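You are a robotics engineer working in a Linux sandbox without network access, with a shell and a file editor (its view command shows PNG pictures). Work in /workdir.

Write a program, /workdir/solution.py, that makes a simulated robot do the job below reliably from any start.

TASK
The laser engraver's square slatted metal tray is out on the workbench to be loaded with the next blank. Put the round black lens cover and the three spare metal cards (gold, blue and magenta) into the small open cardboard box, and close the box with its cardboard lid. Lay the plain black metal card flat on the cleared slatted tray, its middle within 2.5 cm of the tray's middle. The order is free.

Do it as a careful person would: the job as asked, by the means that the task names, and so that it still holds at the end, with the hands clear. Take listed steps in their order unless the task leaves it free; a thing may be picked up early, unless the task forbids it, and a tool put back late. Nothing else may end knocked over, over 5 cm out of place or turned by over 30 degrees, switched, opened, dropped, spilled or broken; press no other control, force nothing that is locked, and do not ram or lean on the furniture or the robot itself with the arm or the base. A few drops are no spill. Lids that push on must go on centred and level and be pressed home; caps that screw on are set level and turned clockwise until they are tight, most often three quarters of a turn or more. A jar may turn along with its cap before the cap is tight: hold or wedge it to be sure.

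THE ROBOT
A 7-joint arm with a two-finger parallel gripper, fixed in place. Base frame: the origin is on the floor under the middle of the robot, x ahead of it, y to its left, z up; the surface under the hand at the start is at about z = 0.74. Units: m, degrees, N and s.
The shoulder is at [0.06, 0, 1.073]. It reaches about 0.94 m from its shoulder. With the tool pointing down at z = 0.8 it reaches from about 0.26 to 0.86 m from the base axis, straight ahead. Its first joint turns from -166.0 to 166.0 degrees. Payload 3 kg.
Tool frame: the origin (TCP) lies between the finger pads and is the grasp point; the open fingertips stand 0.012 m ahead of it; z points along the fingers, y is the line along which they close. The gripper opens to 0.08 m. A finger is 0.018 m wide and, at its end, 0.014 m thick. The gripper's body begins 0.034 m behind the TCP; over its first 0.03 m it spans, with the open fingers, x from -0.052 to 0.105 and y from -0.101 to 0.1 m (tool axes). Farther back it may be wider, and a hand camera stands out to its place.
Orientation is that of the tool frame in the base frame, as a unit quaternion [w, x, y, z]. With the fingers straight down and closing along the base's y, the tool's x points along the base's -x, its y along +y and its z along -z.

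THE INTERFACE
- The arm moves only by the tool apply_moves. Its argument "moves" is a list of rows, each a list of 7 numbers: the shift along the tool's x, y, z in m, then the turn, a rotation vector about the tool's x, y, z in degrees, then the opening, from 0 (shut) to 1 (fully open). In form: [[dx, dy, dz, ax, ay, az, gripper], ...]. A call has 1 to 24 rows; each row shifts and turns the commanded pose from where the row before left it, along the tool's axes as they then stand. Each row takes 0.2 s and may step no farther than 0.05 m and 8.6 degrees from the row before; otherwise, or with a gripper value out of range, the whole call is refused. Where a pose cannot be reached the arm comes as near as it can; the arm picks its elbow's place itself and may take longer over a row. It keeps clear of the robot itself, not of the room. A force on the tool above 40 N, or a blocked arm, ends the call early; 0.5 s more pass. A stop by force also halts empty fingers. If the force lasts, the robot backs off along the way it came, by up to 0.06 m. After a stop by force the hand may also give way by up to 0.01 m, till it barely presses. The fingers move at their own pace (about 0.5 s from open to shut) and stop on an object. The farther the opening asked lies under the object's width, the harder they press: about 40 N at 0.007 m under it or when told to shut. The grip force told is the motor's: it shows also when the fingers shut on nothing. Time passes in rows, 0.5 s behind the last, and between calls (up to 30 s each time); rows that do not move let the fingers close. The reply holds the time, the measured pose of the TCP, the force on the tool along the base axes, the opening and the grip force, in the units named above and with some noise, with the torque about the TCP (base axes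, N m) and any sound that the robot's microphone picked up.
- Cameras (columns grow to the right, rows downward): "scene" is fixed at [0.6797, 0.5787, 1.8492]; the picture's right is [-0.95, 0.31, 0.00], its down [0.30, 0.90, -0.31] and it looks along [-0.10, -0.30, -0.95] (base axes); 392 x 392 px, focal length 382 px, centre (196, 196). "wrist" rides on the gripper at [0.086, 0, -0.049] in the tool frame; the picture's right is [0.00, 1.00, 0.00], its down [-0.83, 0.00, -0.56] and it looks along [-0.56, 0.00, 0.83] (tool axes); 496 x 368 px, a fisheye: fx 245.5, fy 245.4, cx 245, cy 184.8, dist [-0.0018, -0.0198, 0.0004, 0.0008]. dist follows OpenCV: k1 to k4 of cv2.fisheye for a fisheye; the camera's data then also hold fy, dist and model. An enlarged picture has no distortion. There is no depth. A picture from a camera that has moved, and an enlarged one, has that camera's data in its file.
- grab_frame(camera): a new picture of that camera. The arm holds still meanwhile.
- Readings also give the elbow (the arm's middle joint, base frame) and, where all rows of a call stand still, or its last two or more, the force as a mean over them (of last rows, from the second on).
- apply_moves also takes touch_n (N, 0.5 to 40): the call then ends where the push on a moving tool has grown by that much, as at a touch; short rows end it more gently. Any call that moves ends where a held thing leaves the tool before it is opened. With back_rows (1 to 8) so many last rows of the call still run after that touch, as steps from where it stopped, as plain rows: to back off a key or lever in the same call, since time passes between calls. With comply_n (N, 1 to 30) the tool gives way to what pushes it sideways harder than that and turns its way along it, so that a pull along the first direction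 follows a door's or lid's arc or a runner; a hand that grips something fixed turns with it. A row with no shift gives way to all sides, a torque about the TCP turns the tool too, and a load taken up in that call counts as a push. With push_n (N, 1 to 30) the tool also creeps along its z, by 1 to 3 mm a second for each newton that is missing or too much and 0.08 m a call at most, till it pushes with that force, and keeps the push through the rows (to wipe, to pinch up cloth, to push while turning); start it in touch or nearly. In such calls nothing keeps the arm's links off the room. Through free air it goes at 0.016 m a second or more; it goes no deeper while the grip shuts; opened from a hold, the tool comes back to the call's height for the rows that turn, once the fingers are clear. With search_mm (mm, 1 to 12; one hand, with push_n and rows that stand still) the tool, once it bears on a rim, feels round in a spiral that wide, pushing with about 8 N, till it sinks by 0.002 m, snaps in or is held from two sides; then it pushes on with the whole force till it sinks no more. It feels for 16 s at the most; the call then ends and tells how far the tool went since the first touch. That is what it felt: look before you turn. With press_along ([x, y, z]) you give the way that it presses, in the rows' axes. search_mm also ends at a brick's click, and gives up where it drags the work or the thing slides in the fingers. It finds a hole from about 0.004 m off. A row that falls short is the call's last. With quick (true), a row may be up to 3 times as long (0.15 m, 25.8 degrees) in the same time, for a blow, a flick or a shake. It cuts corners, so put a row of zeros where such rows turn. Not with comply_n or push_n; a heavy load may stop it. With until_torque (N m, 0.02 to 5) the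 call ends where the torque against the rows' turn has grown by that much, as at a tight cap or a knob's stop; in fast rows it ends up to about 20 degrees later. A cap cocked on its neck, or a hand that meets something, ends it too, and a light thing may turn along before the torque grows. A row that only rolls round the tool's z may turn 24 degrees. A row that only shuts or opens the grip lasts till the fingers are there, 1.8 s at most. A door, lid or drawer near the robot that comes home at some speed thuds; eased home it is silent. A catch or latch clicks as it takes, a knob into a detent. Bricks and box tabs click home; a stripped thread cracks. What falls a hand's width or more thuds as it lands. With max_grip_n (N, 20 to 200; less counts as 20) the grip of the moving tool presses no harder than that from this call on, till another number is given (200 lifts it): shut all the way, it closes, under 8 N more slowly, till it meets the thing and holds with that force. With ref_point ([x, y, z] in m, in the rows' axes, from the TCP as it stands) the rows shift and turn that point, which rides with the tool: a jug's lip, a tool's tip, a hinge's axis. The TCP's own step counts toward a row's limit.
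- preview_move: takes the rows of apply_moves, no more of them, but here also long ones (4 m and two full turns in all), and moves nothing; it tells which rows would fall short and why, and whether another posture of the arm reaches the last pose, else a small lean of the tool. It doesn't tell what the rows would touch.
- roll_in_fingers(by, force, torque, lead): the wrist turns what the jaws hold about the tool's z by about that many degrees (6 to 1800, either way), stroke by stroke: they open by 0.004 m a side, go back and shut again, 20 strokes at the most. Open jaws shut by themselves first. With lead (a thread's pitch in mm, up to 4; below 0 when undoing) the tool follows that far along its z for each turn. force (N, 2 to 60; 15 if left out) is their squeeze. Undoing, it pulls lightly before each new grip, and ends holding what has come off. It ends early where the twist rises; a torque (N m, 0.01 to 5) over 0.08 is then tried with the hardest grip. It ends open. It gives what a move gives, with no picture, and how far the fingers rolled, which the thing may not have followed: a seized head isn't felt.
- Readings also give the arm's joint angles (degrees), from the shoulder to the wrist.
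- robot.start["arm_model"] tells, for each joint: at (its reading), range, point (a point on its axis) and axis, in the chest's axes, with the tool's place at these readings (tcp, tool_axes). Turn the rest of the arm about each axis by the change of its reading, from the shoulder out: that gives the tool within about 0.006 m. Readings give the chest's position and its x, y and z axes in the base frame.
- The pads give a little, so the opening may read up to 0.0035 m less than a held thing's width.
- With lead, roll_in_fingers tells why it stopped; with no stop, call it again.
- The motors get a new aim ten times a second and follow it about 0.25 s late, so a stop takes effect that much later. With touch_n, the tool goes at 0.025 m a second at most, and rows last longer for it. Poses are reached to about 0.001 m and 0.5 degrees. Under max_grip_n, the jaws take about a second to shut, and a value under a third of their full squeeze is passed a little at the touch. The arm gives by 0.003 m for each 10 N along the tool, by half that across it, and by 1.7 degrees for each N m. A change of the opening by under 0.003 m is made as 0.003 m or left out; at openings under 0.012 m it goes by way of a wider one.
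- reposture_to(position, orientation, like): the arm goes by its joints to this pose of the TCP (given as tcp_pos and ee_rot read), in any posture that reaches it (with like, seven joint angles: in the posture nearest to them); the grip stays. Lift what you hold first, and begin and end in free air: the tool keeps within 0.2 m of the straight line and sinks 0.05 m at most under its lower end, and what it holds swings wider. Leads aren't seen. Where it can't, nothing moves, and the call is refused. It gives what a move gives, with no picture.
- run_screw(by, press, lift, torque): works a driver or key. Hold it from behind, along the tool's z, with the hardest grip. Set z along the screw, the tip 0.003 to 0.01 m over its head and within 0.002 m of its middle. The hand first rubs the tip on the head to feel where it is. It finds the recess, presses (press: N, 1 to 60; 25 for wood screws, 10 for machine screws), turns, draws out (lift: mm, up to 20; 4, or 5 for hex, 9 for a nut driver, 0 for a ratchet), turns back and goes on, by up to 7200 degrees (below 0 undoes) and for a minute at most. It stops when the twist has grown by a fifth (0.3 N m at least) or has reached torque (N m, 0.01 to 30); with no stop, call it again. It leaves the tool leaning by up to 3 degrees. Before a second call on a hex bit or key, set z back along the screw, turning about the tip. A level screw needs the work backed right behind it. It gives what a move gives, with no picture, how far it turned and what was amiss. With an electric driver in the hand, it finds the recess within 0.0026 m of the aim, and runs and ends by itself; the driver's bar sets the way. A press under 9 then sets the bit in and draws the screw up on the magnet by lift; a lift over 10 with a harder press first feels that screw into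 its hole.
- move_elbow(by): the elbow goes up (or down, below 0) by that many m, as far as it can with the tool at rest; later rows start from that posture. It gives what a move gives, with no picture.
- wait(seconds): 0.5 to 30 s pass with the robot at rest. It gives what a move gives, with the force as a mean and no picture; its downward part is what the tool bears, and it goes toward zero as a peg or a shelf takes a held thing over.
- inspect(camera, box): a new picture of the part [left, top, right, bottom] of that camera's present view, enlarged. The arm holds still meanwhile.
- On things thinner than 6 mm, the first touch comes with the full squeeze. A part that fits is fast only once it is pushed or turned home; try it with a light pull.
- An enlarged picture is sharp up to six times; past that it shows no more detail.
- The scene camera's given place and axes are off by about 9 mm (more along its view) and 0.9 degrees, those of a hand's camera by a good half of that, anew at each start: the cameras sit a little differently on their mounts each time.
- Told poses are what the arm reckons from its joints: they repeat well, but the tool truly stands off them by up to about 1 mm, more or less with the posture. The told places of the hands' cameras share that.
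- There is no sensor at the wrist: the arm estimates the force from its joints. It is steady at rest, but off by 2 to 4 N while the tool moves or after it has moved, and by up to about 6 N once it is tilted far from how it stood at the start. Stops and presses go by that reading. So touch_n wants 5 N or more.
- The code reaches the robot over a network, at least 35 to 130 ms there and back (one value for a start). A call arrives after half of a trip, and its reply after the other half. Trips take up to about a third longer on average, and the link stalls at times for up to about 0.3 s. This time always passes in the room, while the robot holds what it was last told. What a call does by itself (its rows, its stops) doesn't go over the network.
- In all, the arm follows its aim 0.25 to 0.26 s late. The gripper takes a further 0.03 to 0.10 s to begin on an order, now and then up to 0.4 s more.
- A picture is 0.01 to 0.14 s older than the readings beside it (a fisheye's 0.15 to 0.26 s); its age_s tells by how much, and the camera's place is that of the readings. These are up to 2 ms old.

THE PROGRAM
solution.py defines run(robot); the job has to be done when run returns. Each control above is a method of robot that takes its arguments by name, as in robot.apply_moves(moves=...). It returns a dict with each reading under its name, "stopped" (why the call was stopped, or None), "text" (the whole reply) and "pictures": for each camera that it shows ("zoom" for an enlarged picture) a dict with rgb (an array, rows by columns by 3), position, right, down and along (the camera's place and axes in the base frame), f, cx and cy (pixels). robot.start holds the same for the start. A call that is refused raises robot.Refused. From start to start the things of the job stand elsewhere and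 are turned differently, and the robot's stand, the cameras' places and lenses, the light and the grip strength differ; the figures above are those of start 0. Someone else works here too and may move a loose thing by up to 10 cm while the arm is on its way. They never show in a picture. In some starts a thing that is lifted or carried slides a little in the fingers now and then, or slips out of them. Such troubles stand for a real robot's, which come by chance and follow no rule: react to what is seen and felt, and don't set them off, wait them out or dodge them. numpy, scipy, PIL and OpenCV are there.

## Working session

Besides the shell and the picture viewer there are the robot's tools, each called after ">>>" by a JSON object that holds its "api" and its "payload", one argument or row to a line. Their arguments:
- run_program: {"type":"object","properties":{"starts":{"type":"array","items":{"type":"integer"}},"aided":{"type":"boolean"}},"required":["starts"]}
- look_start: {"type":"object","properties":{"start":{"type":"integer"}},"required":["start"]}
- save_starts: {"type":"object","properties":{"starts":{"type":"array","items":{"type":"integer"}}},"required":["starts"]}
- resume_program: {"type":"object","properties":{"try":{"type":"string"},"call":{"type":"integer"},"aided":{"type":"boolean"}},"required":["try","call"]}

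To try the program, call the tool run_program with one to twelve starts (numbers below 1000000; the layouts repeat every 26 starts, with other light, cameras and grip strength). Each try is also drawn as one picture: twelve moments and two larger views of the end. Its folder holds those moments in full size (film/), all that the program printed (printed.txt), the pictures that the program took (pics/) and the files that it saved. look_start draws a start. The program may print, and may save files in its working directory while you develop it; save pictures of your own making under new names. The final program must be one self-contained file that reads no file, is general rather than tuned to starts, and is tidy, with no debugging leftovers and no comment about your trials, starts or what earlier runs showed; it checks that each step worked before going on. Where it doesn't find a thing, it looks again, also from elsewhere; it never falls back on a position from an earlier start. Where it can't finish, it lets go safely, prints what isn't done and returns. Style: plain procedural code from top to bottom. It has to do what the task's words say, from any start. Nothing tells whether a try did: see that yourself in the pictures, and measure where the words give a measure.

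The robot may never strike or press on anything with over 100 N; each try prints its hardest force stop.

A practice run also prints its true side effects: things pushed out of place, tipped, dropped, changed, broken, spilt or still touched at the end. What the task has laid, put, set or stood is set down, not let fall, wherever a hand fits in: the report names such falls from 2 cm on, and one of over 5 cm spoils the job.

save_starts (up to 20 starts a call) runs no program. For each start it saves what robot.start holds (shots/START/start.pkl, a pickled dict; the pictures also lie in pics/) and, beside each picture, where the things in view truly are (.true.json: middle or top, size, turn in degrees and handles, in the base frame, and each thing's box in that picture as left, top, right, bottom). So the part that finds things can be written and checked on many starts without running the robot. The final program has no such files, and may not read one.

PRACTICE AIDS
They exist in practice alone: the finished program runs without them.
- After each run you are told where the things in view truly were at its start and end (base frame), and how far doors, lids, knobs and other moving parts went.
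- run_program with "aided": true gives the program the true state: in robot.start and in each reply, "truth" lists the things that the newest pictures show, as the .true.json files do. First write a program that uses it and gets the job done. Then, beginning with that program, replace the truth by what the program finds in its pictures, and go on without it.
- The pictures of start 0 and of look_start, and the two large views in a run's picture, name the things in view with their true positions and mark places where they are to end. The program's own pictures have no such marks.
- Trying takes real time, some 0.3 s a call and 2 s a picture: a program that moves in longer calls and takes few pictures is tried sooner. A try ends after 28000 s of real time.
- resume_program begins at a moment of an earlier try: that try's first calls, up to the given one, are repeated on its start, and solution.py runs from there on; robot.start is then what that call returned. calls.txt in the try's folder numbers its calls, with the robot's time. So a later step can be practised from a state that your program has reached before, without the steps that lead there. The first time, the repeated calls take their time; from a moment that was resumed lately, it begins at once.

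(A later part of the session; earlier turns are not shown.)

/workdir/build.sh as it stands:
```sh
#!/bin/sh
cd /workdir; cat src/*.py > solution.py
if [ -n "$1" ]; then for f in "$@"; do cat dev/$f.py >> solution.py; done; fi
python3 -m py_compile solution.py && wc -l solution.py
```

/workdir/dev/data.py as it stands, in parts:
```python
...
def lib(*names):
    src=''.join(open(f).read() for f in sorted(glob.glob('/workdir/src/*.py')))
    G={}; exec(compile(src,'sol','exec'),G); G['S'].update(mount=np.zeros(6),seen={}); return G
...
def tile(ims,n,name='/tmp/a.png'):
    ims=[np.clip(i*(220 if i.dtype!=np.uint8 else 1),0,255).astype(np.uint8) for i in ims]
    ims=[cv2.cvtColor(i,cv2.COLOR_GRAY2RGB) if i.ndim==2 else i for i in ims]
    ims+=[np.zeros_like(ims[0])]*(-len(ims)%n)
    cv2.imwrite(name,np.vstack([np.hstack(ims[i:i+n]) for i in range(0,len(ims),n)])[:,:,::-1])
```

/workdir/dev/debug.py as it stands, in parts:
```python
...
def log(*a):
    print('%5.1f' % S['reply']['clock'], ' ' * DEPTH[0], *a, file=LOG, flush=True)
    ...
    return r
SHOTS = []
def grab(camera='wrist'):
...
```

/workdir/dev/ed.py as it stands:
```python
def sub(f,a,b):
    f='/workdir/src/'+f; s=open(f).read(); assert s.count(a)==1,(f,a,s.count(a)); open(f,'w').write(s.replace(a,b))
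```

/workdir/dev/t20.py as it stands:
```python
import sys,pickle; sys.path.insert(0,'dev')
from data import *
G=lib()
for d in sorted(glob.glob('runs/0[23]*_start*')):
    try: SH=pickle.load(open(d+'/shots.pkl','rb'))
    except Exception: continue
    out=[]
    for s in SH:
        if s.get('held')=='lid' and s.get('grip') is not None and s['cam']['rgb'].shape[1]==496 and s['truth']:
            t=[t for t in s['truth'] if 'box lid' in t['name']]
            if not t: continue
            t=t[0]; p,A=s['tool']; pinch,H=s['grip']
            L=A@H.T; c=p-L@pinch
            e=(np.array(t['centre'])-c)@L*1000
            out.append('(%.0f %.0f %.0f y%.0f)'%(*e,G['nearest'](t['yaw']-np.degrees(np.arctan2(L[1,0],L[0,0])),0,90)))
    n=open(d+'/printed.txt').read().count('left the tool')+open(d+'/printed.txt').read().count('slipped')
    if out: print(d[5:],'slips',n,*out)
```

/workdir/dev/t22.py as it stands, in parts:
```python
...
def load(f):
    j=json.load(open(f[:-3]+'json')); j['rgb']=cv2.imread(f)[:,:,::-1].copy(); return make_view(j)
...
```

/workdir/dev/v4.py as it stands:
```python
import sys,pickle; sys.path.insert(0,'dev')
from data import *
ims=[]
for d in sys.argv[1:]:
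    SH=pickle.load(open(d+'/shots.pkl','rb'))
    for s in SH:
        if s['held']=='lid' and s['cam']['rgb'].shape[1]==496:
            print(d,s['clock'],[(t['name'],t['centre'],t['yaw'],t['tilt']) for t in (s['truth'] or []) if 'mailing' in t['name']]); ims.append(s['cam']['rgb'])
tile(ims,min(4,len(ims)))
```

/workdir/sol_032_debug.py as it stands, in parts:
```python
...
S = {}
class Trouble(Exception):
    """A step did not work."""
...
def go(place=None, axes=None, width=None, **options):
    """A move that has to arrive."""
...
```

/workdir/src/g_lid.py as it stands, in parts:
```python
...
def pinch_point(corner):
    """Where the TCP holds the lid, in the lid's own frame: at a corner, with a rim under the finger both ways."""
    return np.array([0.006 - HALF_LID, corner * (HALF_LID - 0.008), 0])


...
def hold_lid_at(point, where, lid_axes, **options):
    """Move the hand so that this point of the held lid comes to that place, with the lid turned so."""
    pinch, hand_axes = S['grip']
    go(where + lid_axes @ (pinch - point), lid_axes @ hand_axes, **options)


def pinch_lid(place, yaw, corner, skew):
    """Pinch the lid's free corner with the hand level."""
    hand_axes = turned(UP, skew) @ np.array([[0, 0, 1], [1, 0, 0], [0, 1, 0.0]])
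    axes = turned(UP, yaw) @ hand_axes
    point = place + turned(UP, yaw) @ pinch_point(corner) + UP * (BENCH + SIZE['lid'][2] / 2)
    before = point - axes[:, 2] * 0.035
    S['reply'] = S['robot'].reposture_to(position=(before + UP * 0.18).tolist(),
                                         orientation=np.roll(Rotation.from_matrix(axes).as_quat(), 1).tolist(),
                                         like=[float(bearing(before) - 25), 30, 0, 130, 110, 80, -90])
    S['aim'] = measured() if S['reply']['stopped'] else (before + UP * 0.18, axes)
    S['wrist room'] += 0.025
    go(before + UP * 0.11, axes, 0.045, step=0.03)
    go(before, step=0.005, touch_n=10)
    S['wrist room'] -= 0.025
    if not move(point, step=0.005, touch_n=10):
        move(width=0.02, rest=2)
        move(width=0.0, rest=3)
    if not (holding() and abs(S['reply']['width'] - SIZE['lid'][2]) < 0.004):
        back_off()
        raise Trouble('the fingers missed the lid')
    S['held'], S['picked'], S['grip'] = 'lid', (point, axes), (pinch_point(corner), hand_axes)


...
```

>>> {"api": "run_program", "payload": {
  "starts": [1044,1045,1052,1053,1054,1055,1056,1057,1058,1059,1060,1061],
  "aided": true
}}

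```text
start 1044: the program ran to its end; ended at 437 s after 305 calls; force stops 0; side effects: none; picture: runs/034_start1044/film.png
truly, at the start (base frame, m): black lens cover middle [0.63, 0.15, 0.759], turned -90.0 degrees; small mailing box middle [0.849, -0.058, 0.757], turned 167.0 degrees; metal card middle [0.74, 0.465, 0.74], turned -167.0 degrees; metal card middle [0.62, 0.033, 0.74], turned -102.0 degrees; metal card middle [0.652, -0.134, 0.74], turned -95.0 degrees; mailing box lid middle [0.71, -0.28, 0.748], turned -33.0 degrees; metal card middle [0.594, 0.369, 0.74], turned -90.0 degrees; slatted laser bed top [0.63, 0.15, 0.755], turned -89.0 degrees
truly, at the end (base frame, m): small mailing box middle [0.85, -0.065, 0.757], turned 168.0 degrees; mailing box lid middle [0.85, -0.066, 0.771], turned -12.0 degrees; metal card middle [0.628, 0.148, 0.755], turned -90.0 degrees; slatted laser bed top [0.63, 0.15, 0.755], turned -89.0 degrees; slatted aluminium tray middle [0.63, 0.15, 0.747], turned -90.0 degrees
truly, parts that move: amber laser shield slides from 0 (shut) to 165 (open) mm: 165 at the start, 165 to 165 on the way, 165 at the end; laser stop button slides from 0 (shut) to 5 (open) mm: 0 at the start, 0 to 0 on the way, 0 at the end; material dial turns from -50 (shut) to 50 (open) degrees: -50 at the start, -50 to -50 on the way, -50 at the end
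Trying again: the arm stopped in row 3: the held thing left the tool; the commanded pose is now the measured one
Trying again: the lid has slid in the fingers
Done.

start 1045: the program ran to its end; ended at 446 s after 302 calls; force stops 2, the hardest at 40 N; side effects: none; picture: runs/034_start1045/film.png
truly, at the start (base frame, m): black lens cover middle [0.63, 0.15, 0.759], turned -90.0 degrees; small mailing box middle [0.809, -0.109, 0.757], turned 137.0 degrees; metal card middle [0.721, 0.557, 0.74], turned 33.0 degrees; metal card middle [0.556, 0.008, 0.74], turned -68.0 degrees; metal card middle [0.602, -0.102, 0.74], turned -163.0 degrees; mailing box lid middle [0.595, -0.242, 0.748], turned -96.0 degrees; metal card middle [0.543, 0.344, 0.74], turned -90.0 degrees; slatted laser bed top [0.63, 0.15, 0.755], turned -89.0 degrees
truly, at the end (base frame, m): small mailing box middle [0.806, -0.107, 0.757], turned 136.0 degrees; mailing box lid middle [0.807, -0.106, 0.771], turned -44.0 degrees; metal card middle [0.626, 0.15, 0.755], turned -90.0 degrees; slatted laser bed top [0.631, 0.15, 0.755], turned -89.0 degrees; slatted aluminium tray middle [0.631, 0.15, 0.747], turned -90.0 degrees
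truly, parts that move: amber laser shield slides from 0 (shut) to 165 (open) mm: 165 at the start, 165 to 165 on the way, 165 at the end
Trying again: the lid has slid in the fingers
Done.

start 1052: the program ran to its end; ended at 479 s after 322 calls; force stops 1, the hardest at 40 N; side effects: none; picture: runs/034_start1052/film.png
truly, at the start (base frame, m): black lens cover middle [0.63, 0.15, 0.759], turned -90.0 degrees; small mailing box middle [0.866, -0.083, 0.757], turned 83.0 degrees; metal card middle [0.552, 0.633, 0.74], turned 119.0 degrees; metal card middle [0.708, 0.029, 0.74], turned 122.0 degrees; metal card middle [0.59, -0.266, 0.74], turned -73.0 degrees; mailing box lid middle [0.633, -0.123, 0.748], turned 89.0 degrees; metal card middle [0.676, 0.349, 0.74], turned -90.0 degrees; slatted laser bed top [0.63, 0.15, 0.755], turned -89.0 degrees
truly, at the end (base frame, m): small mailing box middle [0.8, -0.095, 0.757], turned 84.0 degrees; mailing box lid middle [0.8, -0.096, 0.771], turned 84.0 degrees; metal card middle [0.626, 0.147, 0.755], turned -90.0 degrees; slatted laser bed top [0.63, 0.15, 0.755], turned -89.0 degrees; slatted aluminium tray middle [0.63, 0.15, 0.747], turned -90.0 degrees
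truly, parts that move: amber laser shield slides from 0 (shut) to 165 (open) mm: 165 at the start, 165 to 165 on the way, 165 at the end; material dial turns from -50 (shut) to 50 (open) degrees: -50 at the start, -50 to -50 on the way, -50 at the end
Trying again: the fingers found no room beside what they were to push
Trying again: it found no way there; nothing moved
Trying again: the lid has slid in the fingers
Done.

start 1053: the program ran to its end; ended at 529 s after 350 calls; force stops 0; side effects: none; picture: runs/034_start1053/film.png
truly, at the start (base frame, m): black lens cover middle [0.339, 0.552, 0.759], turned -45.0 degrees; small mailing box middle [0.649, 0.525, 0.757], turned 101.0 degrees; metal card middle [0.275, 0.74, 0.74], turned -177.0 degrees; metal card middle [0.402, 0.351, 0.74], turned -123.0 degrees; metal card middle [0.708, 0.349, 0.74], turned -145.0 degrees; mailing box lid middle [0.621, 0.246, 0.748], turned 44.0 degrees; metal card middle [0.193, 0.603, 0.74], turned -45.0 degrees; slatted laser bed top [0.339, 0.552, 0.755], turned -44.0 degrees
truly, at the end (base frame, m): small mailing box middle [0.648, 0.528, 0.757], turned 101.0 degrees; mailing box lid middle [0.647, 0.528, 0.771], turned 101.0 degrees; metal card middle [0.338, 0.547, 0.755], turned -46.0 degrees; slatted laser bed top [0.339, 0.552, 0.755], turned -44.0 degrees; slatted aluminium tray middle [0.339, 0.552, 0.747], turned -45.0 degrees
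truly, parts that move: amber laser shield slides from 0 (shut) to 165 (open) mm: 165 at the start, 165 to 165 on the way, 165 at the end; laser power switch turns from -12 (shut) to 12 (open) degrees: 12 at the start, 12 to 12 on the way, 12 at the end; laser stop button slides from 0 (shut) to 5 (open) mm: 0 at the start, 0 to 0 on the way, 0 at the end
Trying again: the arm stopped in row 5: the held thing left the tool; the commanded pose is now the measured one
Trying again: the arm stopped in row 5: the held thing left the tool; the commanded pose is now the measured one
Trying again: the arm stopped in row 7: the held thing left the tool; the commanded pose is now the measured one
Trying again: the arm stopped in row 4: the held thing left the tool; the commanded pose is now the measured one
Trying again: the lid has slid in the fingers
Done.

start 1054: the program ran to its end; ended at 520 s after 358 calls; force stops 0; side effects: none; picture: runs/034_start1054/film.png
truly, at the start (base frame, m): black lens cover middle [0.339, 0.552, 0.759], turned -45.0 degrees; small mailing box middle [0.63, 0.556, 0.757], turned 24.0 degrees; metal card middle [0.038, 0.851, 0.74], turned 101.0 degrees; metal card middle [0.468, 0.413, 0.74], turned 42.0 degrees; metal card middle [0.54, 0.28, 0.74], turned 121.0 degrees; mailing box lid middle [0.716, 0.279, 0.748], turned -49.0 degrees; metal card middle [0.203, 0.704, 0.74], turned -45.0 degrees; slatted laser bed top [0.339, 0.552, 0.755], turned -44.0 degrees; slatted aluminium tray middle [0.339, 0.552, 0.747], turned -45.0 degrees; grey spacer middle [0.462, 0.722, 0.748], turned -45.0 degrees
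truly, at the end (base frame, m): small mailing box middle [0.626, 0.559, 0.757], turned 25.0 degrees; mailing box lid middle [0.626, 0.56, 0.771], turned -65.0 degrees; metal card middle [0.337, 0.551, 0.755], turned -46.0 degrees; slatted laser bed top [0.338, 0.554, 0.755], turned -44.0 degrees; slatted aluminium tray middle [0.338, 0.554, 0.747], turned -45.0 degrees
truly, parts that move: amber laser shield slides from 0 (shut) to 165 (open) mm: 165 at the start, 165 to 165 on the way, 165 at the end; laser stop button slides from 0 (shut) to 5 (open) mm: 0 at the start, 0 to 0 on the way, 0 at the end
Trying again: the arm stopped in row 4: the held thing left the tool; the commanded pose is now the measured one
Trying again: the arm stopped in row 6: the held thing left the tool; the commanded pose is now the measured one
Trying again: the arm stopped in row 3: the held thing left the tool; the commanded pose is now the measured one
Trying again: the lid has slid in the fingers
Done.

start 1055: the program ran to its end; ended at 387 s after 269 calls; force stops 0; side effects: none; picture: runs/034_start1055/film.png
truly, at the start (base frame, m): black lens cover middle [0.269, 0.481, 0.759], turned -45.0 degrees; small mailing box middle [0.541, 0.452, 0.757], turned -128.0 degrees; metal card middle [0.118, 0.815, 0.74], turned -95.0 degrees; metal card middle [0.32, 0.308, 0.74], turned -136.0 degrees; metal card middle [0.476, 0.25, 0.74], turned 146.0 degrees; mailing box lid middle [0.661, 0.256, 0.748], turned -62.0 degrees; metal card middle [0.098, 0.525, 0.74], turned -45.0 degrees; slatted laser bed top [0.269, 0.481, 0.755], turned -44.0 degrees
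truly, at the end (base frame, m): small mailing box middle [0.55, 0.45, 0.757], turned -128.0 degrees; mailing box lid middle [0.55, 0.45, 0.771], turned -38.0 degrees; metal card middle [0.271, 0.477, 0.755], turned -46.0 degrees; slatted laser bed top [0.271, 0.48, 0.755], turned -44.0 degrees; slatted aluminium tray middle [0.271, 0.48, 0.747], turned -45.0 degrees; grey spacer middle [0.391, 0.651, 0.748], turned -45.0 degrees
truly, parts that move: amber laser shield slides from 0 (shut) to 165 (open) mm: 165 at the start, 165 to 165 on the way, 165 at the end
Trying again: the lid has slid in the fingers
Done.

start 1056: the program ran to its end; ended at 456 s after 314 calls; force stops 1, the hardest at 40 N; side effects: none; picture: runs/034_start1056/film.png
truly, at the start (base frame, m): black lens cover middle [0.375, 0.587, 0.759], turned -45.0 degrees; small mailing box middle [0.679, 0.58, 0.757], turned -68.0 degrees; metal card middle [0.132, 0.706, 0.74], turned 25.0 degrees; metal card middle [0.475, 0.385, 0.74], turned 121.0 degrees; metal card middle [0.569, 0.334, 0.74], turned -40.0 degrees; mailing box lid middle [0.742, 0.389, 0.748], turned -45.0 degrees; metal card middle [0.295, 0.829, 0.74], turned -45.0 degrees; slatted laser bed top [0.375, 0.587, 0.755], turned -44.0 degrees
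truly, at the end (base frame, m): small mailing box middle [0.677, 0.581, 0.757], turned -67.0 degrees; mailing box lid middle [0.677, 0.582, 0.771], turned 23.0 degrees; metal card middle [0.373, 0.583, 0.755], turned -46.0 degrees; slatted laser bed top [0.375, 0.587, 0.755], turned -44.0 degrees; slatted aluminium tray middle [0.375, 0.587, 0.747], turned -45.0 degrees
truly, parts that move: amber laser shield slides from 0 (shut) to 165 (open) mm: 165 at the start, 165 to 165 on the way, 165 at the end
Trying again: the lid has slid in the fingers
Done.

start 1057: the program ran to its end; ended at 544 s after 383 calls; force stops 0; side effects: none; picture: runs/034_start1057/film.png
truly, at the start (base frame, m): black lens cover middle [0.41, 0.552, 0.759], turned -45.0 degrees; small mailing box middle [0.803, 0.389, 0.757], turned 39.0 degrees; metal card middle [0.063, 0.776, 0.74], turned 123.0 degrees; metal card middle [0.465, 0.451, 0.74], turned -35.0 degrees; metal card middle [0.6, 0.323, 0.74], turned 108.0 degrees; mailing box lid middle [0.679, 0.203, 0.748], turned 139.0 degrees; metal card middle [0.33, 0.629, 0.74], turned -45.0 degrees; slatted laser bed top [0.41, 0.552, 0.755], turned -44.0 degrees; slatted aluminium tray middle [0.41, 0.552, 0.747], turned -45.0 degrees
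truly, at the end (base frame, m): small mailing box middle [0.806, 0.385, 0.757], turned 39.0 degrees; mailing box lid middle [0.807, 0.385, 0.771], turned 129.0 degrees; metal card middle [0.404, 0.552, 0.755], turned -44.0 degrees; slatted laser bed top [0.409, 0.553, 0.755], turned -45.0 degrees; slatted aluminium tray middle [0.409, 0.553, 0.747], turned -45.0 degrees
truly, parts that move: amber laser shield slides from 0 (shut) to 165 (open) mm: 165 at the start, 165 to 165 on the way, 165 at the end
Trying again: the arm stopped in row 4: the held thing left the tool; the commanded pose is now the measured one
Trying again: the arm stopped in row 17: the held thing left the tool; the commanded pose is now the measured one
Trying again: the arm stopped in row 5: the held thing left the tool; the commanded pose is now the measured one
Trying again: the arm stopped in row 4: the held thing left the tool; the commanded pose is now the measured one
Trying again: the arm stopped in row 2: the held thing left the tool; the commanded pose is now the measured one
Trying again: the lid has slid in the fingers
Done.

start 1058: the program ran to its end; ended at 451 s after 294 calls; force stops 0; side effects: none; picture: runs/034_start1058/film.png
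truly, at the start (base frame, m): black lens cover middle [0.304, 0.516, 0.759], turned -45.0 degrees; small mailing box middle [0.641, 0.561, 0.757], turned 114.0 degrees; metal card middle [0.234, 0.757, 0.74], turned 19.0 degrees; metal card middle [0.545, 0.407, 0.74], turned -44.0 degrees; metal card middle [0.419, 0.456, 0.74], turned -151.0 degrees; mailing box lid middle [0.67, 0.245, 0.748], turned -128.0 degrees; metal card middle [0.066, 0.654, 0.74], turned -45.0 degrees; slatted laser bed top [0.304, 0.516, 0.755], turned -44.0 degrees; slatted aluminium tray middle [0.304, 0.516, 0.747], turned -45.0 degrees
truly, at the end (base frame, m): small mailing box middle [0.627, 0.555, 0.757], turned 113.0 degrees; mailing box lid middle [0.627, 0.555, 0.771], turned -67.0 degrees; metal card middle [0.307, 0.506, 0.755], turned -50.0 degrees; slatted laser bed top [0.308, 0.513, 0.755], turned -48.0 degrees; slatted aluminium tray middle [0.308, 0.513, 0.747], turned -48.0 degrees
truly, parts that move: amber laser shield slides from 0 (shut) to 165 (open) mm: 165 at the start, 165 to 165 on the way, 165 at the end; laser stop button slides from 0 (shut) to 5 (open) mm: 0 at the start, 0 to 0 on the way, 0 at the end; material dial turns from -50 (shut) to 50 (open) degrees: -50 at the start, -50 to -50 on the way, -50 at the end
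Trying again: the lid has slid in the fingers
Done.

start 1059: the program ran to its end; ended at 470 s after 319 calls; force stops 0; side effects: none; picture: runs/034_start1059/film.png
truly, at the start (base frame, m): black lens cover middle [0.304, 0.516, 0.759], turned -45.0 degrees; small mailing box middle [0.635, 0.584, 0.757], turned -114.0 degrees; metal card middle [0.147, 0.656, 0.74], turned 55.0 degrees; metal card middle [0.409, 0.449, 0.74], turned -132.0 degrees; metal card middle [0.552, 0.161, 0.74], turned 151.0 degrees; mailing box lid middle [0.704, 0.313, 0.748], turned -49.0 degrees; metal card middle [0.211, 0.614, 0.74], turned -45.0 degrees; slatted laser bed top [0.304, 0.516, 0.755], turned -44.0 degrees; slatted aluminium tray middle [0.304, 0.516, 0.747], turned -45.0 degrees; grey spacer middle [0.427, 0.687, 0.748], turned -45.0 degrees; grey spacer middle [0.469, 0.728, 0.748], turned -45.0 degrees
truly, at the end (base frame, m): small mailing box middle [0.641, 0.581, 0.757], turned -114.0 degrees; mailing box lid middle [0.641, 0.582, 0.771], turned -24.0 degrees; metal card middle [0.302, 0.512, 0.755], turned -44.0 degrees; slatted laser bed top [0.306, 0.516, 0.755], turned -44.0 degrees; slatted aluminium tray middle [0.306, 0.516, 0.747], turned -45.0 degrees
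truly, parts that move: amber laser shield slides from 0 (shut) to 165 (open) mm: 165 at the start, 165 to 165 on the way, 165 at the end; material dial turns from -50 (shut) to 50 (open) degrees: -50 at the start, -50 to -50 on the way, -50 at the end; laser stop button slides from 0 (shut) to 5 (open) mm: 0 at the start, 0 to 0 on the way, 0 at the end
Trying again: the arm stopped in row 5: the held thing left the tool; the commanded pose is now the measured one
Trying again: the lid has slid in the fingers
Done.

start 1060: the program ran to its end; ended at 412 s after 288 calls; force stops 0; side effects: none; picture: runs/034_start1060/film.png
truly, at the start (base frame, m): black lens cover middle [0.304, 0.587, 0.759], turned -45.0 degrees; small mailing box middle [0.664, 0.555, 0.757], turned -140.0 degrees; metal card middle [0.238, 0.702, 0.74], turned 70.0 degrees; metal card middle [0.424, 0.423, 0.74], turned -141.0 degrees; metal card middle [0.467, 0.354, 0.74], turned -45.0 degrees; mailing box lid middle [0.612, 0.341, 0.748], turned -40.0 degrees; metal card middle [0.306, 0.76, 0.74], turned -45.0 degrees; slatted laser bed top [0.304, 0.587, 0.755], turned -44.0 degrees; slatted aluminium tray middle [0.304, 0.587, 0.747], turned -45.0 degrees
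truly, at the end (base frame, m): small mailing box middle [0.666, 0.551, 0.757], turned -140.0 degrees; mailing box lid middle [0.667, 0.551, 0.771], turned -50.0 degrees; metal card middle [0.304, 0.583, 0.755], turned -46.0 degrees; slatted laser bed top [0.304, 0.587, 0.755], turned -44.0 degrees; slatted aluminium tray middle [0.304, 0.587, 0.747], turned -45.0 degrees
truly, parts that move: amber laser shield slides from 0 (shut) to 165 (open) mm: 165 at the start, 165 to 165 on the way, 165 at the end; laser stop button slides from 0 (shut) to 5 (open) mm: 0 at the start, 0 to 0 on the way, 0 at the end; material dial turns from -50 (shut) to 50 (open) degrees: -50 at the start, -50 to -50 on the way, -50 at the end
Trying again: the lid has slid in the fingers
Done.

start 1061: the program ran to its end; ended at 387 s after 269 calls; force stops 1, the hardest at 40 N; side effects: none; picture: runs/034_start1061/film.png
truly, at the start (base frame, m): black lens cover middle [0.339, 0.339, 0.759], turned -45.0 degrees; small mailing box middle [0.646, 0.346, 0.757], turned 157.0 degrees; metal card middle [0.152, 0.716, 0.74], turned 169.0 degrees; metal card middle [0.439, 0.192, 0.74], turned -16.0 degrees; metal card middle [0.502, 0.106, 0.74], turned -45.0 degrees; mailing box lid middle [0.629, 0.055, 0.748], turned -163.0 degrees; metal card middle [0.157, 0.382, 0.74], turned -45.0 degrees; slatted laser bed top [0.339, 0.339, 0.755], turned -44.0 degrees; slatted aluminium tray middle [0.339, 0.339, 0.747], turned -45.0 degrees; grey spacer middle [0.462, 0.51, 0.748], turned -45.0 degrees; engraved slate coaster middle [0.233, 0.819, 0.743], turned -34.0 degrees
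truly, at the end (base frame, m): small mailing box middle [0.641, 0.351, 0.757], turned 156.0 degrees; mailing box lid middle [0.64, 0.352, 0.771], turned 156.0 degrees; metal card middle [0.336, 0.338, 0.755], turned -46.0 degrees; slatted laser bed top [0.339, 0.34, 0.755], turned -44.0 degrees; slatted aluminium tray middle [0.339, 0.34, 0.747], turned -45.0 degrees; grey spacer middle [0.462, 0.51, 0.748], turned -45.0 degrees; grey spacer middle [0.504, 0.552, 0.748], turned -45.0 degrees
truly, parts that move: amber laser shield slides from 0 (shut) to 165 (open) mm: 165 at the start, 165 to 165 on the way, 165 at the end; laser stop button slides from 0 (shut) to 5 (open) mm: 0 at the start, 0 to 0 on the way, 0 at the end; material dial turns from -50 (shut) to 50 (open) degrees: -50 at the start, -50 to -50 on the way, -50 at the end
Trying again: the lid has slid in the fingers
Done.
```

```bash
cd /workdir; for d in runs/034_start*; do echo $d $(grep -h "INHAND" $d/log.txt | sed 's/.*INHAND//; s/(.*//') ; done; python3 dev/sum.py 034; grep -h STOP runs/034_start*/log.txt | grep -v "left the tool" | cut -c1-200; grep -n -B8 -A12 "row 17" runs/034_start1057/log.txt | cut -c1-180 | head -40; grep -n -B8 -A8 "no room" runs/034_start1052/log.txt | cut -c1-180 | head -30
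```

```text
runs/034_start1044 [-0.2 -1.2 0.4] 1.00 [ 0.1 -2. -0.2] 1.00
runs/034_start1045 [-0.1 1.6 -0. ] 1.00 [-0.2 1.3 0.1] 0.99
runs/034_start1052 [-1.3 -0.8 -0.1] 0.91 [-0.7 -0.1 -0. ] 0.89
runs/034_start1053 [-11. 10.4 -3.2] 0.77 [-1. 1.1 -0.5] 1.00
runs/034_start1054 [ 0.1 -1.4 0.1] 1.00 [-0.5 -1.1 -0. ] 1.00
runs/034_start1055 [-0.5 1.7 -0.4] 0.91 [ 1.5 0.4 -0.3] 0.90
runs/034_start1056 [-2.1 -2.3 -0. ] 0.91 [-3.1 -2. 0.2] 0.91
runs/034_start1057 [ 0.7 -2.4 -0.6] 0.92 [-0.4 -0.6 -1. ] 0.90
runs/034_start1058 [-1.4 0.7 0.1] 0.90 [-0.3 0.9 -0.1] 0.89
runs/034_start1059 [ 1.4 -2.2 0.5] 0.89 [ 1.3 -2.8 0.1] 0.88
runs/034_start1060 [ 0.2 -0.5 -0.1] 0.87 [-0.8 -1.4 0.2] 0.86
runs/034_start1061 [-0.3 -0.8 0.5] 1.00 [-1.4 -1.6 0.4] 1.00
1044 c-1 sk43 c-1 sk43 |held f10 l0 z802 y0 t27 |rel f10 l0 z776 y0 t5 |draw f1 l-1 z771 y0 t0 H ['0.0002'] shoves 1 drags 3 misses 0
1045 c1 sk-10 c1 sk-10 |held f10 l-0 z802 y0 t27 |rel f13 l1 z776 y0 t6 |draw f2 l1 z777 y0 t5 H ['-0.0002'] shoves 4 drags 1 misses 1
1052 c-1 sk27 c-1 sk27 c-1 sk27 |held f12 l0 z808 y1 t25 |rel f13 l-1 z776 y1 t6 |draw f2 l-1 z777 y0 t5 |draw f1 l-1 z771 y0 t0 H ['0.0071', '0.0002'] shoves 2 drags 4 misses 0
1053 c1 sk-15 c1 sk-15 |held f9 l-1 z803 y1 t27 |rel f8 l-1 z777 y1 t5 |draw f0 l-0 z771 y0 t0 H ['0.0004'] shoves 2 drags 3 misses 0
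1054 c1 sk-30 c1 sk-30 |held f9 l-1 z802 y0 t27 |rel f10 l-0 z776 y-1 t5 |draw f4 l0 z777 y0 t5 |draw f1 l-0 z771 y0 t0 H ['0.0091', '0.0015'] shoves 3 drags 2 misses 0
1055 c-1 sk26 c-1 sk26 |held f9 l1 z803 y0 t26 |rel f11 l0 z776 y0 t5 |draw f1 l-1 z771 y0 t0 H ['-0.0006'] shoves 2 drags 2 misses 0
1056 c1 sk-23 c1 sk-23 |held f9 l-1 z803 y0 t27 |rel f11 l-0 z776 y1 t6 |draw f1 l-1 z771 y0 t0 H ['0.0002'] shoves 3 drags 3 misses 1
1057 c-1 sk21 c-1 sk21 |held f10 l-0 z804 y0 t27 |rel f9 l-0 z777 y-1 t5 |draw f0 l0 z771 y0 t0 H ['0.0008'] shoves 4 drags 2 misses 0
1058 c1 sk-26 c1 sk-26 |held f9 l-1 z801 y0 t27 |rel f10 l0 z777 y1 t5 |draw f1 l-0 z771 y0 t0 H ['0.0009'] shoves 4 drags 2 misses 0
1059 c-1 sk14 c-1 sk14 |held f10 l-0 z803 y0 t27 |rel f13 l1 z776 y0 t6 |draw f0 l0 z771 y0 t0 H ['0.0007'] shoves 3 drags 2 misses 1
1060 c-1 sk31 c-1 sk31 |held f10 l1 z803 y0 t27 |rel f13 l1 z776 y0 t6 |draw f1 l-1 z771 y0 t0 H ['0.0009'] shoves 3 drags 2 misses 0
1061 c1 sk-5 c1 sk-5 |held f10 l-0 z803 y0 t27 |rel f10 l1 z776 y-1 t5 |draw f1 l0 z771 y0 t0 H ['-0.0005'] shoves 1 drags 1 misses 1
 42.2     STOP stopped in row 5: the force on the tool passed its limit at 40 N (the readings are from after the stop); the commanded pose is now the measured one (554,8,752)
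 45.2    STOP stopped in row 2: the force on the tool passed its limit at 40 N (the readings are from after the stop); the commanded pose is now the measured one (554,8,752)
103.9     STOP stopped in row 5: the force on the tool passed its limit at 40 N (the readings are from after the stop); the commanded pose is now the measured one (589,-267,753)
259.8    STOP stopped in row 2: the force on the tool passed its limit at 40 N (the readings are from after the stop); the commanded pose is now the measured one (270,738,753)
 43.7    STOP stopped in row 1: the force on the tool passed its limit at 40 N (the readings are from after the stop); the commanded pose is now the measured one (438,191,753)
101-186.6   ERR box (0,0) -0.1
102-186.6   spot gold card [0.05726 (770,412,0) 40] 0.01
103-186.6   pick [gold card]
104-191.5    spot gold card [0.9404 (63,776,0) 32] 0.00
105-191.5    ERR gold card (-0,0) -1.0
106-191.5    plan_grasp [gold card (63,776,0) 32 V] -> [(0,0,0) (63,776,0) 32]
107-200.3    feel_down [0.736] -> 0.7404
108-203.9    grip 0.0536 6.0
109:209.2   STOP stopped in row 17: the held thing left the tool; the commanded pose is now the measured one (366,530,794)
110:209.2  stow RAISED Trouble('the arm stopped in row 17: the held thing left the tool; the commanded pose is now the measured one')
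111-209.2  free_hand []
112-212.6  stow [gold card]
113-215.4   spot box [0.7056 (764,358,0) 40] 0.39
114-215.4   fit_standing [box [V] (764,358,0) 40] -> [(768,362,0) 38.92 1]
115-215.4   ERR box (-0,0) -0.1
116-215.4   clear_rim [gold card (768,362,0) 38.92 V] -> False
117-215.4   spot gold card [0.1213 (786,409,0) 140] 0.04
118-215.4   pick [gold card]
119-218.7    spot gold card [0.8792 (364,533,0) 60] 0.03
120-218.7    ERR gold card (1,1) 1.0
121-218.7    plan_grasp [gold card (364,533,0) 60 V] -> [(0,0,0) (364,533,0) 60]
122-226.2    feel_down [0.751] -> 0.7555
8- 27.6  ERR tray (-3,-2) 0.0
9- 27.6  free_hand []
10- 27.6  stow [magenta card]
11- 30.4   spot box [0.7227 (870,-86,0) 84] 0.21
12- 30.4   fit_standing [box [V] (870,-86,0) 84] -> [(866,-85,0) 83.15 1]
13- 30.4   ERR box (0,-2) 0.2
14- 30.4   shove [(801,-77,0) 173.2 0.763 (786,-75,0)]
15- 38.0    feel_down [0.763] -> 0.7745
16: 38.0   shove RAISED Trouble('the fingers found no room beside what they were to push')
17: 38.0  stow RAISED Trouble('the fingers found no room beside what they were to push')
18- 38.0  free_hand []
19- 38.0  stow [magenta card]
20- 40.4   spot box [0.8023 (797,-94,0) 86] 0.19
21- 40.4   fit_standing [box [V] (797,-94,0) 86] -> [(790,-92,0) 84.01 1]
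22- 42.3   spot box [0.7495 (796,-94,0) 86] 0.48
23- 42.3   fit_standing [box [V] (796,-94,0) 86] -> [(790,-92,0) 84.03 1]
24- 42.3   ERR box (0,-1) 0.0
25- 42.3   spot magenta card [9.447e-17 (745,-110,0) 108] 0.00
```

```bash
cd /workdir; cat > dev/t23.py <<'E'
import sys,pickle,numpy as np
SH=pickle.load(open(sys.argv[1]+'/shots.pkl','rb')); last=None
for s in SH:
    for t in s['truth'] or []:
        if sys.argv[2] in t['name']:
            k=(t['centre'],t['yaw'])
            if k!=last: print(s['clock'],k)
            last=k
E
python3 dev/t23.py runs/034_start1058 "aluminium tray"; grep -v "spot\|ERR" runs/034_start1058/log.txt | cut -c1-150 | sed -n 1,200p | grep -n "stow\|drag\|shove\|pinch\|put_lid\|black\|hook" | head -50
```

```text
3.0 ([0.304, 0.516, 0.747], -45.0)
135.2 ([0.304, 0.517, 0.747], -45.0)
176.5 ([0.308, 0.513, 0.747], -48.0)
7: 28.7  stow [magenta card]
9: 31.5   shove [(581,534,0) 203.5 0.763 (570,528,0)]
19: 74.7  stow [magenta card]
22: 77.2  stow [blue card]
31:112.2  stow [blue card]
34:114.7  stow [cover]
45:147.2  stow [cover]
48:149.8  stow [gold card]
52:155.0    drag [(234,757,0) 0.741 (-22,-97,0)]
55:178.4    drag [(264,616,0) 0.741 (-29,-6,0)]
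63:222.4  stow [gold card]
66:225.0  lay_black_card []
67:228.0   pick [black card]
68:230.7    plan_grasp [black card (66,652,0) 44 V] -> [(0,0,0) (66,652,0) 44]
73:256.3  lay_black_card []
83:268.9   shove [(727,200,0) 141.7 0.745 (596,298,0) 22]
89:290.9   shove [(544,375,0) 254.2 0.745 (510,282,0) 19]
95:310.9   shove [(597,213,0) 183 0.745 (588,212,0) 0]
99:326.4   TRUE before pinch_lid [([0.63, 0.555, 0.757], 113.0, 0), ([0.516, 0.211, 0.748], -87.0, 0)]
100:326.4   pinch_lid [(517,209,0) 92.48 1 -26.25]
102:341.6   TRUE after pinch_lid [([0.63, 0.555, 0.757], 113.0, 0), ([0.516, 0.211, 0.748], -87.0, 0)]
103:341.6   hook_lid [(517,209,0) 92.48 1 (630,554,0) 113.4]
108:350.9   hook_lid RAISED Trouble('the lid has slid in the fingers')
111:350.9   put_lid_back [(456,141,748) R]
118:377.0   TRUE before pinch_lid [([0.63, 0.555, 0.757], 113.0, 0), ([0.516, 0.21, 0.748], -87.0, 0)]
119:377.0   pinch_lid [(517,209,0) 92.86 1 -26.2]
121:392.7   TRUE after pinch_lid [([0.63, 0.555, 0.757], 113.0, 0), ([0.517, 0.211, 0.748], -87.0, 0)]
122:392.7   hook_lid [(517,209,0) 92.86 1 (630,554,0) 113.4]
```

```bash
cd /workdir; sed -i "s#runs/0\[23\]\*_start\*'#runs/%s_start*'%sys.argv[1]#" dev/t20.py; python3 dev/t20.py 034; cat > dev/v6.py <<'E'
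import sys,pickle; sys.path.insert(0,'dev')
from data import *
G=lib(); ims=[]
for d in sys.argv[1:]:
    SH=pickle.load(open(d+'/shots.pkl','rb'))
    for s in SH:
        if s['held']=='lid' and s['cam']['rgb'].shape[1]!=496 and s['tool'][0][2]>0.8:
            v=G['make_view'](s['cam']); u=G['project'](v,s['seen']['box'][0]+[0,0,.8]).astype(int)
            im=np.pad(s['cam']['rgb'],((60,60),(60,60),(0,0)))[u[1]:u[1]+120,u[0]:u[0]+120]; ims.append(cv2.resize(im,None,fx=3,fy=3,interpolation=cv2.INTER_CUBIC))
tile(ims,min(4,len(ims)))
E
python3 dev/v6.py runs/034_start1053 runs/034_start1056
```

```text
034_start1044 slips 1 (1 1 0 y-0) (0 0 -0 y-0) (1 0 -0 y-0) (1 -0 -0 y-1)
034_start1045 slips 0 (0 -1 -0 y0) (1 -0 -1 y0) (1 -1 0 y1) (1 -0 0 y0)
034_start1052 slips 0 (0 0 -0 y-0) (-0 1 -0 y-0) (1 1 0 y1) (0 2 -0 y0)
034_start1053 slips 4 (-0 -3 0 y-1) (-0 -2 -19 y0) (1 -2 1 y-0) (-0 -2 -0 y-0)
034_start1054 slips 3 (-2 -0 -0 y-0) (-1 -1 -2 y0) (-2 -1 -1 y0) (-1 -1 -1 y0)
034_start1055 slips 0 (1 0 -0 y0) (1 1 1 y-0) (1 -0 1 y-0) (1 0 1 y-0)
034_start1056 slips 0 (-1 0 -0 y-0) (-1 -1 -1 y-0) (-2 -0 -0 y-0) (-2 0 -1 y0)
034_start1057 slips 5 (-0 -0 0 y0) (1 -1 -1 y0) (0 -0 1 y0) (0 0 0 y0)
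034_start1058 slips 0 (1 1 -0 y0) (2 0 -1 y1) (2 -0 -0 y-0) (1 0 -1 y-0)
034_start1059 slips 1 (1 -1 -0 y0) (0 -1 -1 y-0) (1 -0 1 y1) (1 -1 0 y-0)
034_start1060 slips 0 (-0 -0 -0 y-0) (-0 -0 -0 y0) (0 -1 -0 y0) (0 -1 -1 y-0)
034_start1061 slips 0 (-0 -1 -0 y-0) (-0 -1 -0 y1) (0 -1 -0 y0) (-0 -1 0 y-0)
```

View /tmp/a.png

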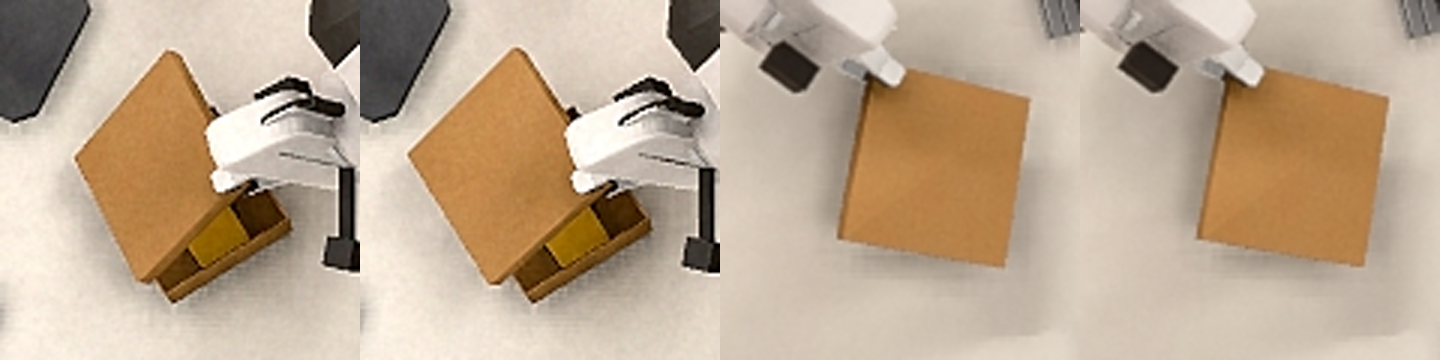

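```bash
cd /workdir; python3 dev/v4.py runs/034_start1053 | cut -c1-200; grep -n -A14 "hook_lid \[" runs/034_start1053/log.txt | cut -c1-170 | head -24
```

```text
runs/034_start1053 423.1 [('small mailing box', [0.65, 0.525, 0.757], 101.0, 0), ('mailing box lid', [0.548, 0.248, 0.748], 74.0, 1)]
runs/034_start1053 431.4 [('small mailing box', [0.65, 0.525, 0.757], 101.0, 0), ('mailing box lid', [0.655, 0.536, 0.847], 102.0, 34)]
runs/034_start1053 472.0 [('small mailing box', [0.65, 0.525, 0.757], 101.0, 0), ('mailing box lid', [0.549, 0.248, 0.749], 73.0, 1)]
runs/034_start1053 480.3 [('small mailing box', [0.65, 0.525, 0.757], 101.0, 0), ('mailing box lid', [0.653, 0.544, 0.863], 101.0, 27)]
217:423.1   hook_lid [(545,248,0) 74.4 1 (649,525,0) 101.5]
218-423.1    fit_standing [box [V] (649,525,0) 101.5] -> [(642,527,0) 100.8 0.9931]
219-431.4    fit_standing [box [V] (649,525,0) 101.5] -> [(649,525,0) 101.3 0.9821]
220-431.4     INHAND [-11.   10.4  -3.2] 0.77 (645,546,864)
221-431.4    lid_has_slid [(645,546,864) R (642,527,0) 100.8] -> True
222-431.4   hook_lid RAISED Trouble('the lid has slid in the fingers')
223-431.4  close_box RAISED Trouble('the lid has slid in the fingers')
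224-431.4  free_hand []
225-431.4   put_lid_back [(467,202,748) R]
226-447.0  close_box []
227-450.9   spot box [0.7077 (644,526,0) 10] 0.25
228-450.9   fit_standing [box [V] (644,526,0) 10] -> [(649,525,0) 11.46 1]
229-450.9   ERR box (-1,0) 0.5
230-453.6   spot lid [0.9514 (547,247,0) 74] 0.22
231-453.6   fit_standing [lid [V] (547,247,0) 74] -> [(548,248,0) 73.2 1]
--
240:472.0   hook_lid [(548,248,0) 73.2 1 (649,525,0) 101.5]
241-472.0    fit_standing [box [V] (649,525,0) 101.5] -> [(642,527,0) 100.8 0.9931]
242-480.3    fit_standing [box [V] (649,525,0) 101.5] -> [(649,525,0) 101.3 0.9911]
243-480.3     INHAND [-1.   1.1 -0.5] 1.00 (645,546,864)
244-480.3    lid_has_slid [(645,546,864) R (642,527,0) 100.8] -> False
245-490.8    TRUE before release_lid [([0.647, 0.519, 0.757], 101.0, 0), ([0.646, 0.528, 0.803], 102.0, 27)]
246-490.8    release_lid [101.3]
247-499.7    TRUE after release_lid [([0.647, 0.519, 0.757], 101.0, 0), ([0.646, 0.527, 0.777], 102.0, 5)]
```

View /tmp/a.png

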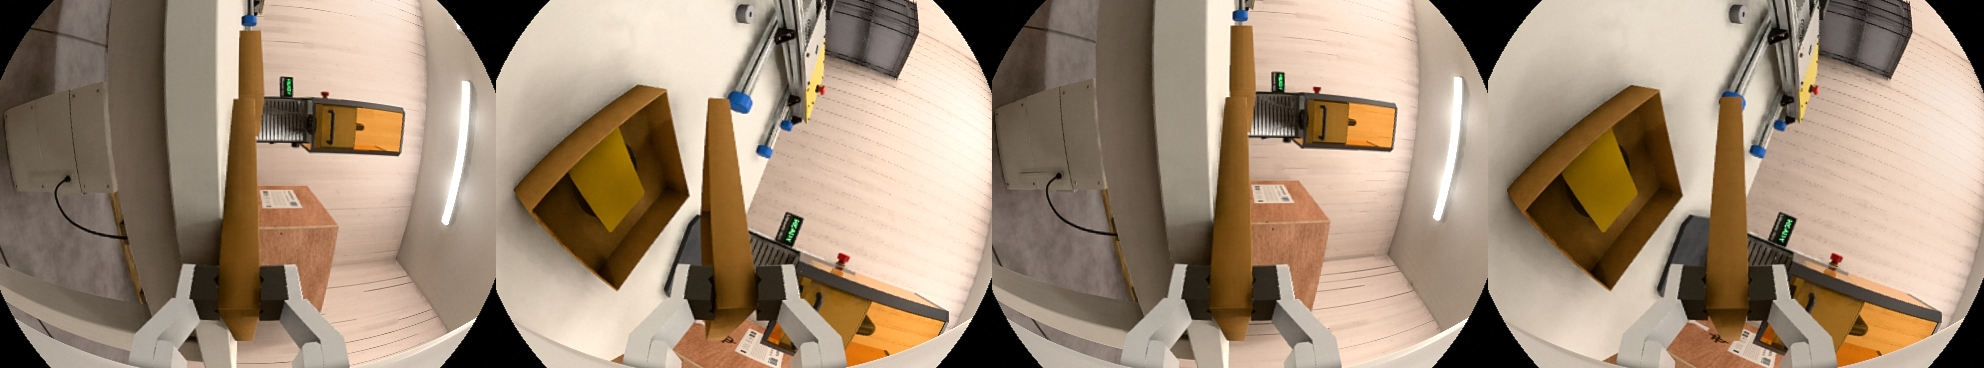

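```bash
cd /workdir; ls runs/034_start1053; sed -n 1,3p runs/034_start1053/calls.txt | cut -c1-300; awk '$0 ~ /42[0-9]\.|43[0-9]\./' runs/034_start1053/calls.txt | cut -c1-300 | head
```

```text
calls.txt
film
film.png
log.txt
pics
printed.txt
shots.pkl
solution.py
1 3.4 s apply_moves
2 3.5 s grab_frame
3 3.7 s grab_frame
280 420.0 s apply_moves
281 421.5 s apply_moves
282 423.1 s apply_moves
283 423.2 s grab_frame
284 423.4 s grab_frame
285 423.5 s grab_frame
286 424.8 s apply_moves
287 427.4 s apply_moves
288 431.4 s apply_moves
289 431.5 s grab_frame
```

```bash
cd /workdir; cat > solution.py <<'E'
def run(robot):
    print(robot.start['width'], robot.start['finger_force'])
    for _ in range(4):
        r = robot.apply_moves(moves=[[0]*7]); print(r['width'], r['finger_force'])
    print([(t['centre'], t['tilt']) for t in robot.grab_frame(camera='scene')['truth'] if 'box lid' in t['name']])
E
grep "grip" runs/034_start1053/log.txt | tail -2
```

```text
423.1    grip 0.0153 21.1
472.0    grip 0.0153 20.8
```

>>> {"api": "resume_program", "payload": {
  "try": "034_start1053",
  "call": 288,
  "aided": true
}}

```text
start 1053: the program ran to its end; ended at 435 s after 5 calls; force stops 0; side effects: box lid is still touched; picture: runs/035_start1053/film.png
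truly, at the start (base frame, m): black lens cover middle [0.339, 0.552, 0.759], turned -45.0 degrees; small mailing box middle [0.649, 0.525, 0.757], turned 101.0 degrees; metal card middle [0.275, 0.74, 0.74], turned -177.0 degrees; metal card middle [0.402, 0.351, 0.74], turned -123.0 degrees; metal card middle [0.708, 0.349, 0.74], turned -145.0 degrees; mailing box lid middle [0.621, 0.246, 0.748], turned 44.0 degrees; metal card middle [0.193, 0.603, 0.74], turned -45.0 degrees; slatted laser bed top [0.339, 0.552, 0.755], turned -44.0 degrees
truly, at the end (base frame, m): black lens cover middle [0.634, 0.521, 0.75], turned -97.0 degrees; small mailing box middle [0.65, 0.525, 0.757], turned 101.0 degrees; metal card middle [0.636, 0.521, 0.754], turned 101.0 degrees; mailing box lid middle [0.655, 0.536, 0.847], turned 102.0 degrees; metal card middle [0.338, 0.547, 0.755], turned -46.0 degrees; slatted laser bed top [0.339, 0.552, 0.755], turned -44.0 degrees; slatted aluminium tray middle [0.339, 0.552, 0.747], turned -45.0 degrees; grey spacer middle [0.462, 0.722, 0.748], turned -45.0 degrees; grey spacer middle [0.504, 0.764, 0.748], turned -45.0 degrees; amber laser shield middle [0.882, 0.634, 1.06], slid to 0.165 (shut 0.0, open 0.165); laser engraver middle [0.904, 0.701, 0.92], turned -45.0 degrees
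truly, parts that move: amber laser shield slides from 0 (shut) to 165 (open) mm: 165 at the start, 165 to 165 on the way, 165 at the end; material dial turns from -50 (shut) to 50 (open) degrees: -50 at the start, -50 to -50 on the way, -50 at the end
0.0164 20.5
0.0164 20.8
0.0164 20.8
0.0164 20.7
0.0164 21.3
[([0.655, 0.536, 0.847], 34)]
```

```bash
cd /workdir; python3 - <<'E'
import sys; sys.path.insert(0,'dev')
from ed import sub
sub('g_lid.py','''    go(where + lid_axes @ (pinch - point), lid_axes @ hand_axes, **options)
''','''    go(where + lid_axes @ (pinch - point), lid_axes @ hand_axes, **options)
    if abs(S['reply']['width'] - S['pinched']) > 0.0006:
        raise Trouble('the lid has tipped in the fingers')
''')
sub('g_lid.py','''    S['held'], S['picked'], S['grip'] = 'lid', (point, axes), (pinch_point(corner), hand_axes)
''','''    S.update(held='lid', picked=(point, axes), grip=(pinch_point(corner), hand_axes), pinched=S['reply']['width'])
''')
s=open('dev/debug.py').read()
s=s.replace("SHOTS = []","""_hold_lid_at = hold_lid_at
def hold_lid_at(*a, **k):
    try: _hold_lid_at(*a, **k)
    finally: log('WIDTH %.1f' % (1000 * (S['reply']['width'] - S['pinched'])))
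SHOTS = []""")
open('dev/debug.py','w').write(s)
E
./build.sh debug
```

```text
1129 solution.py
```

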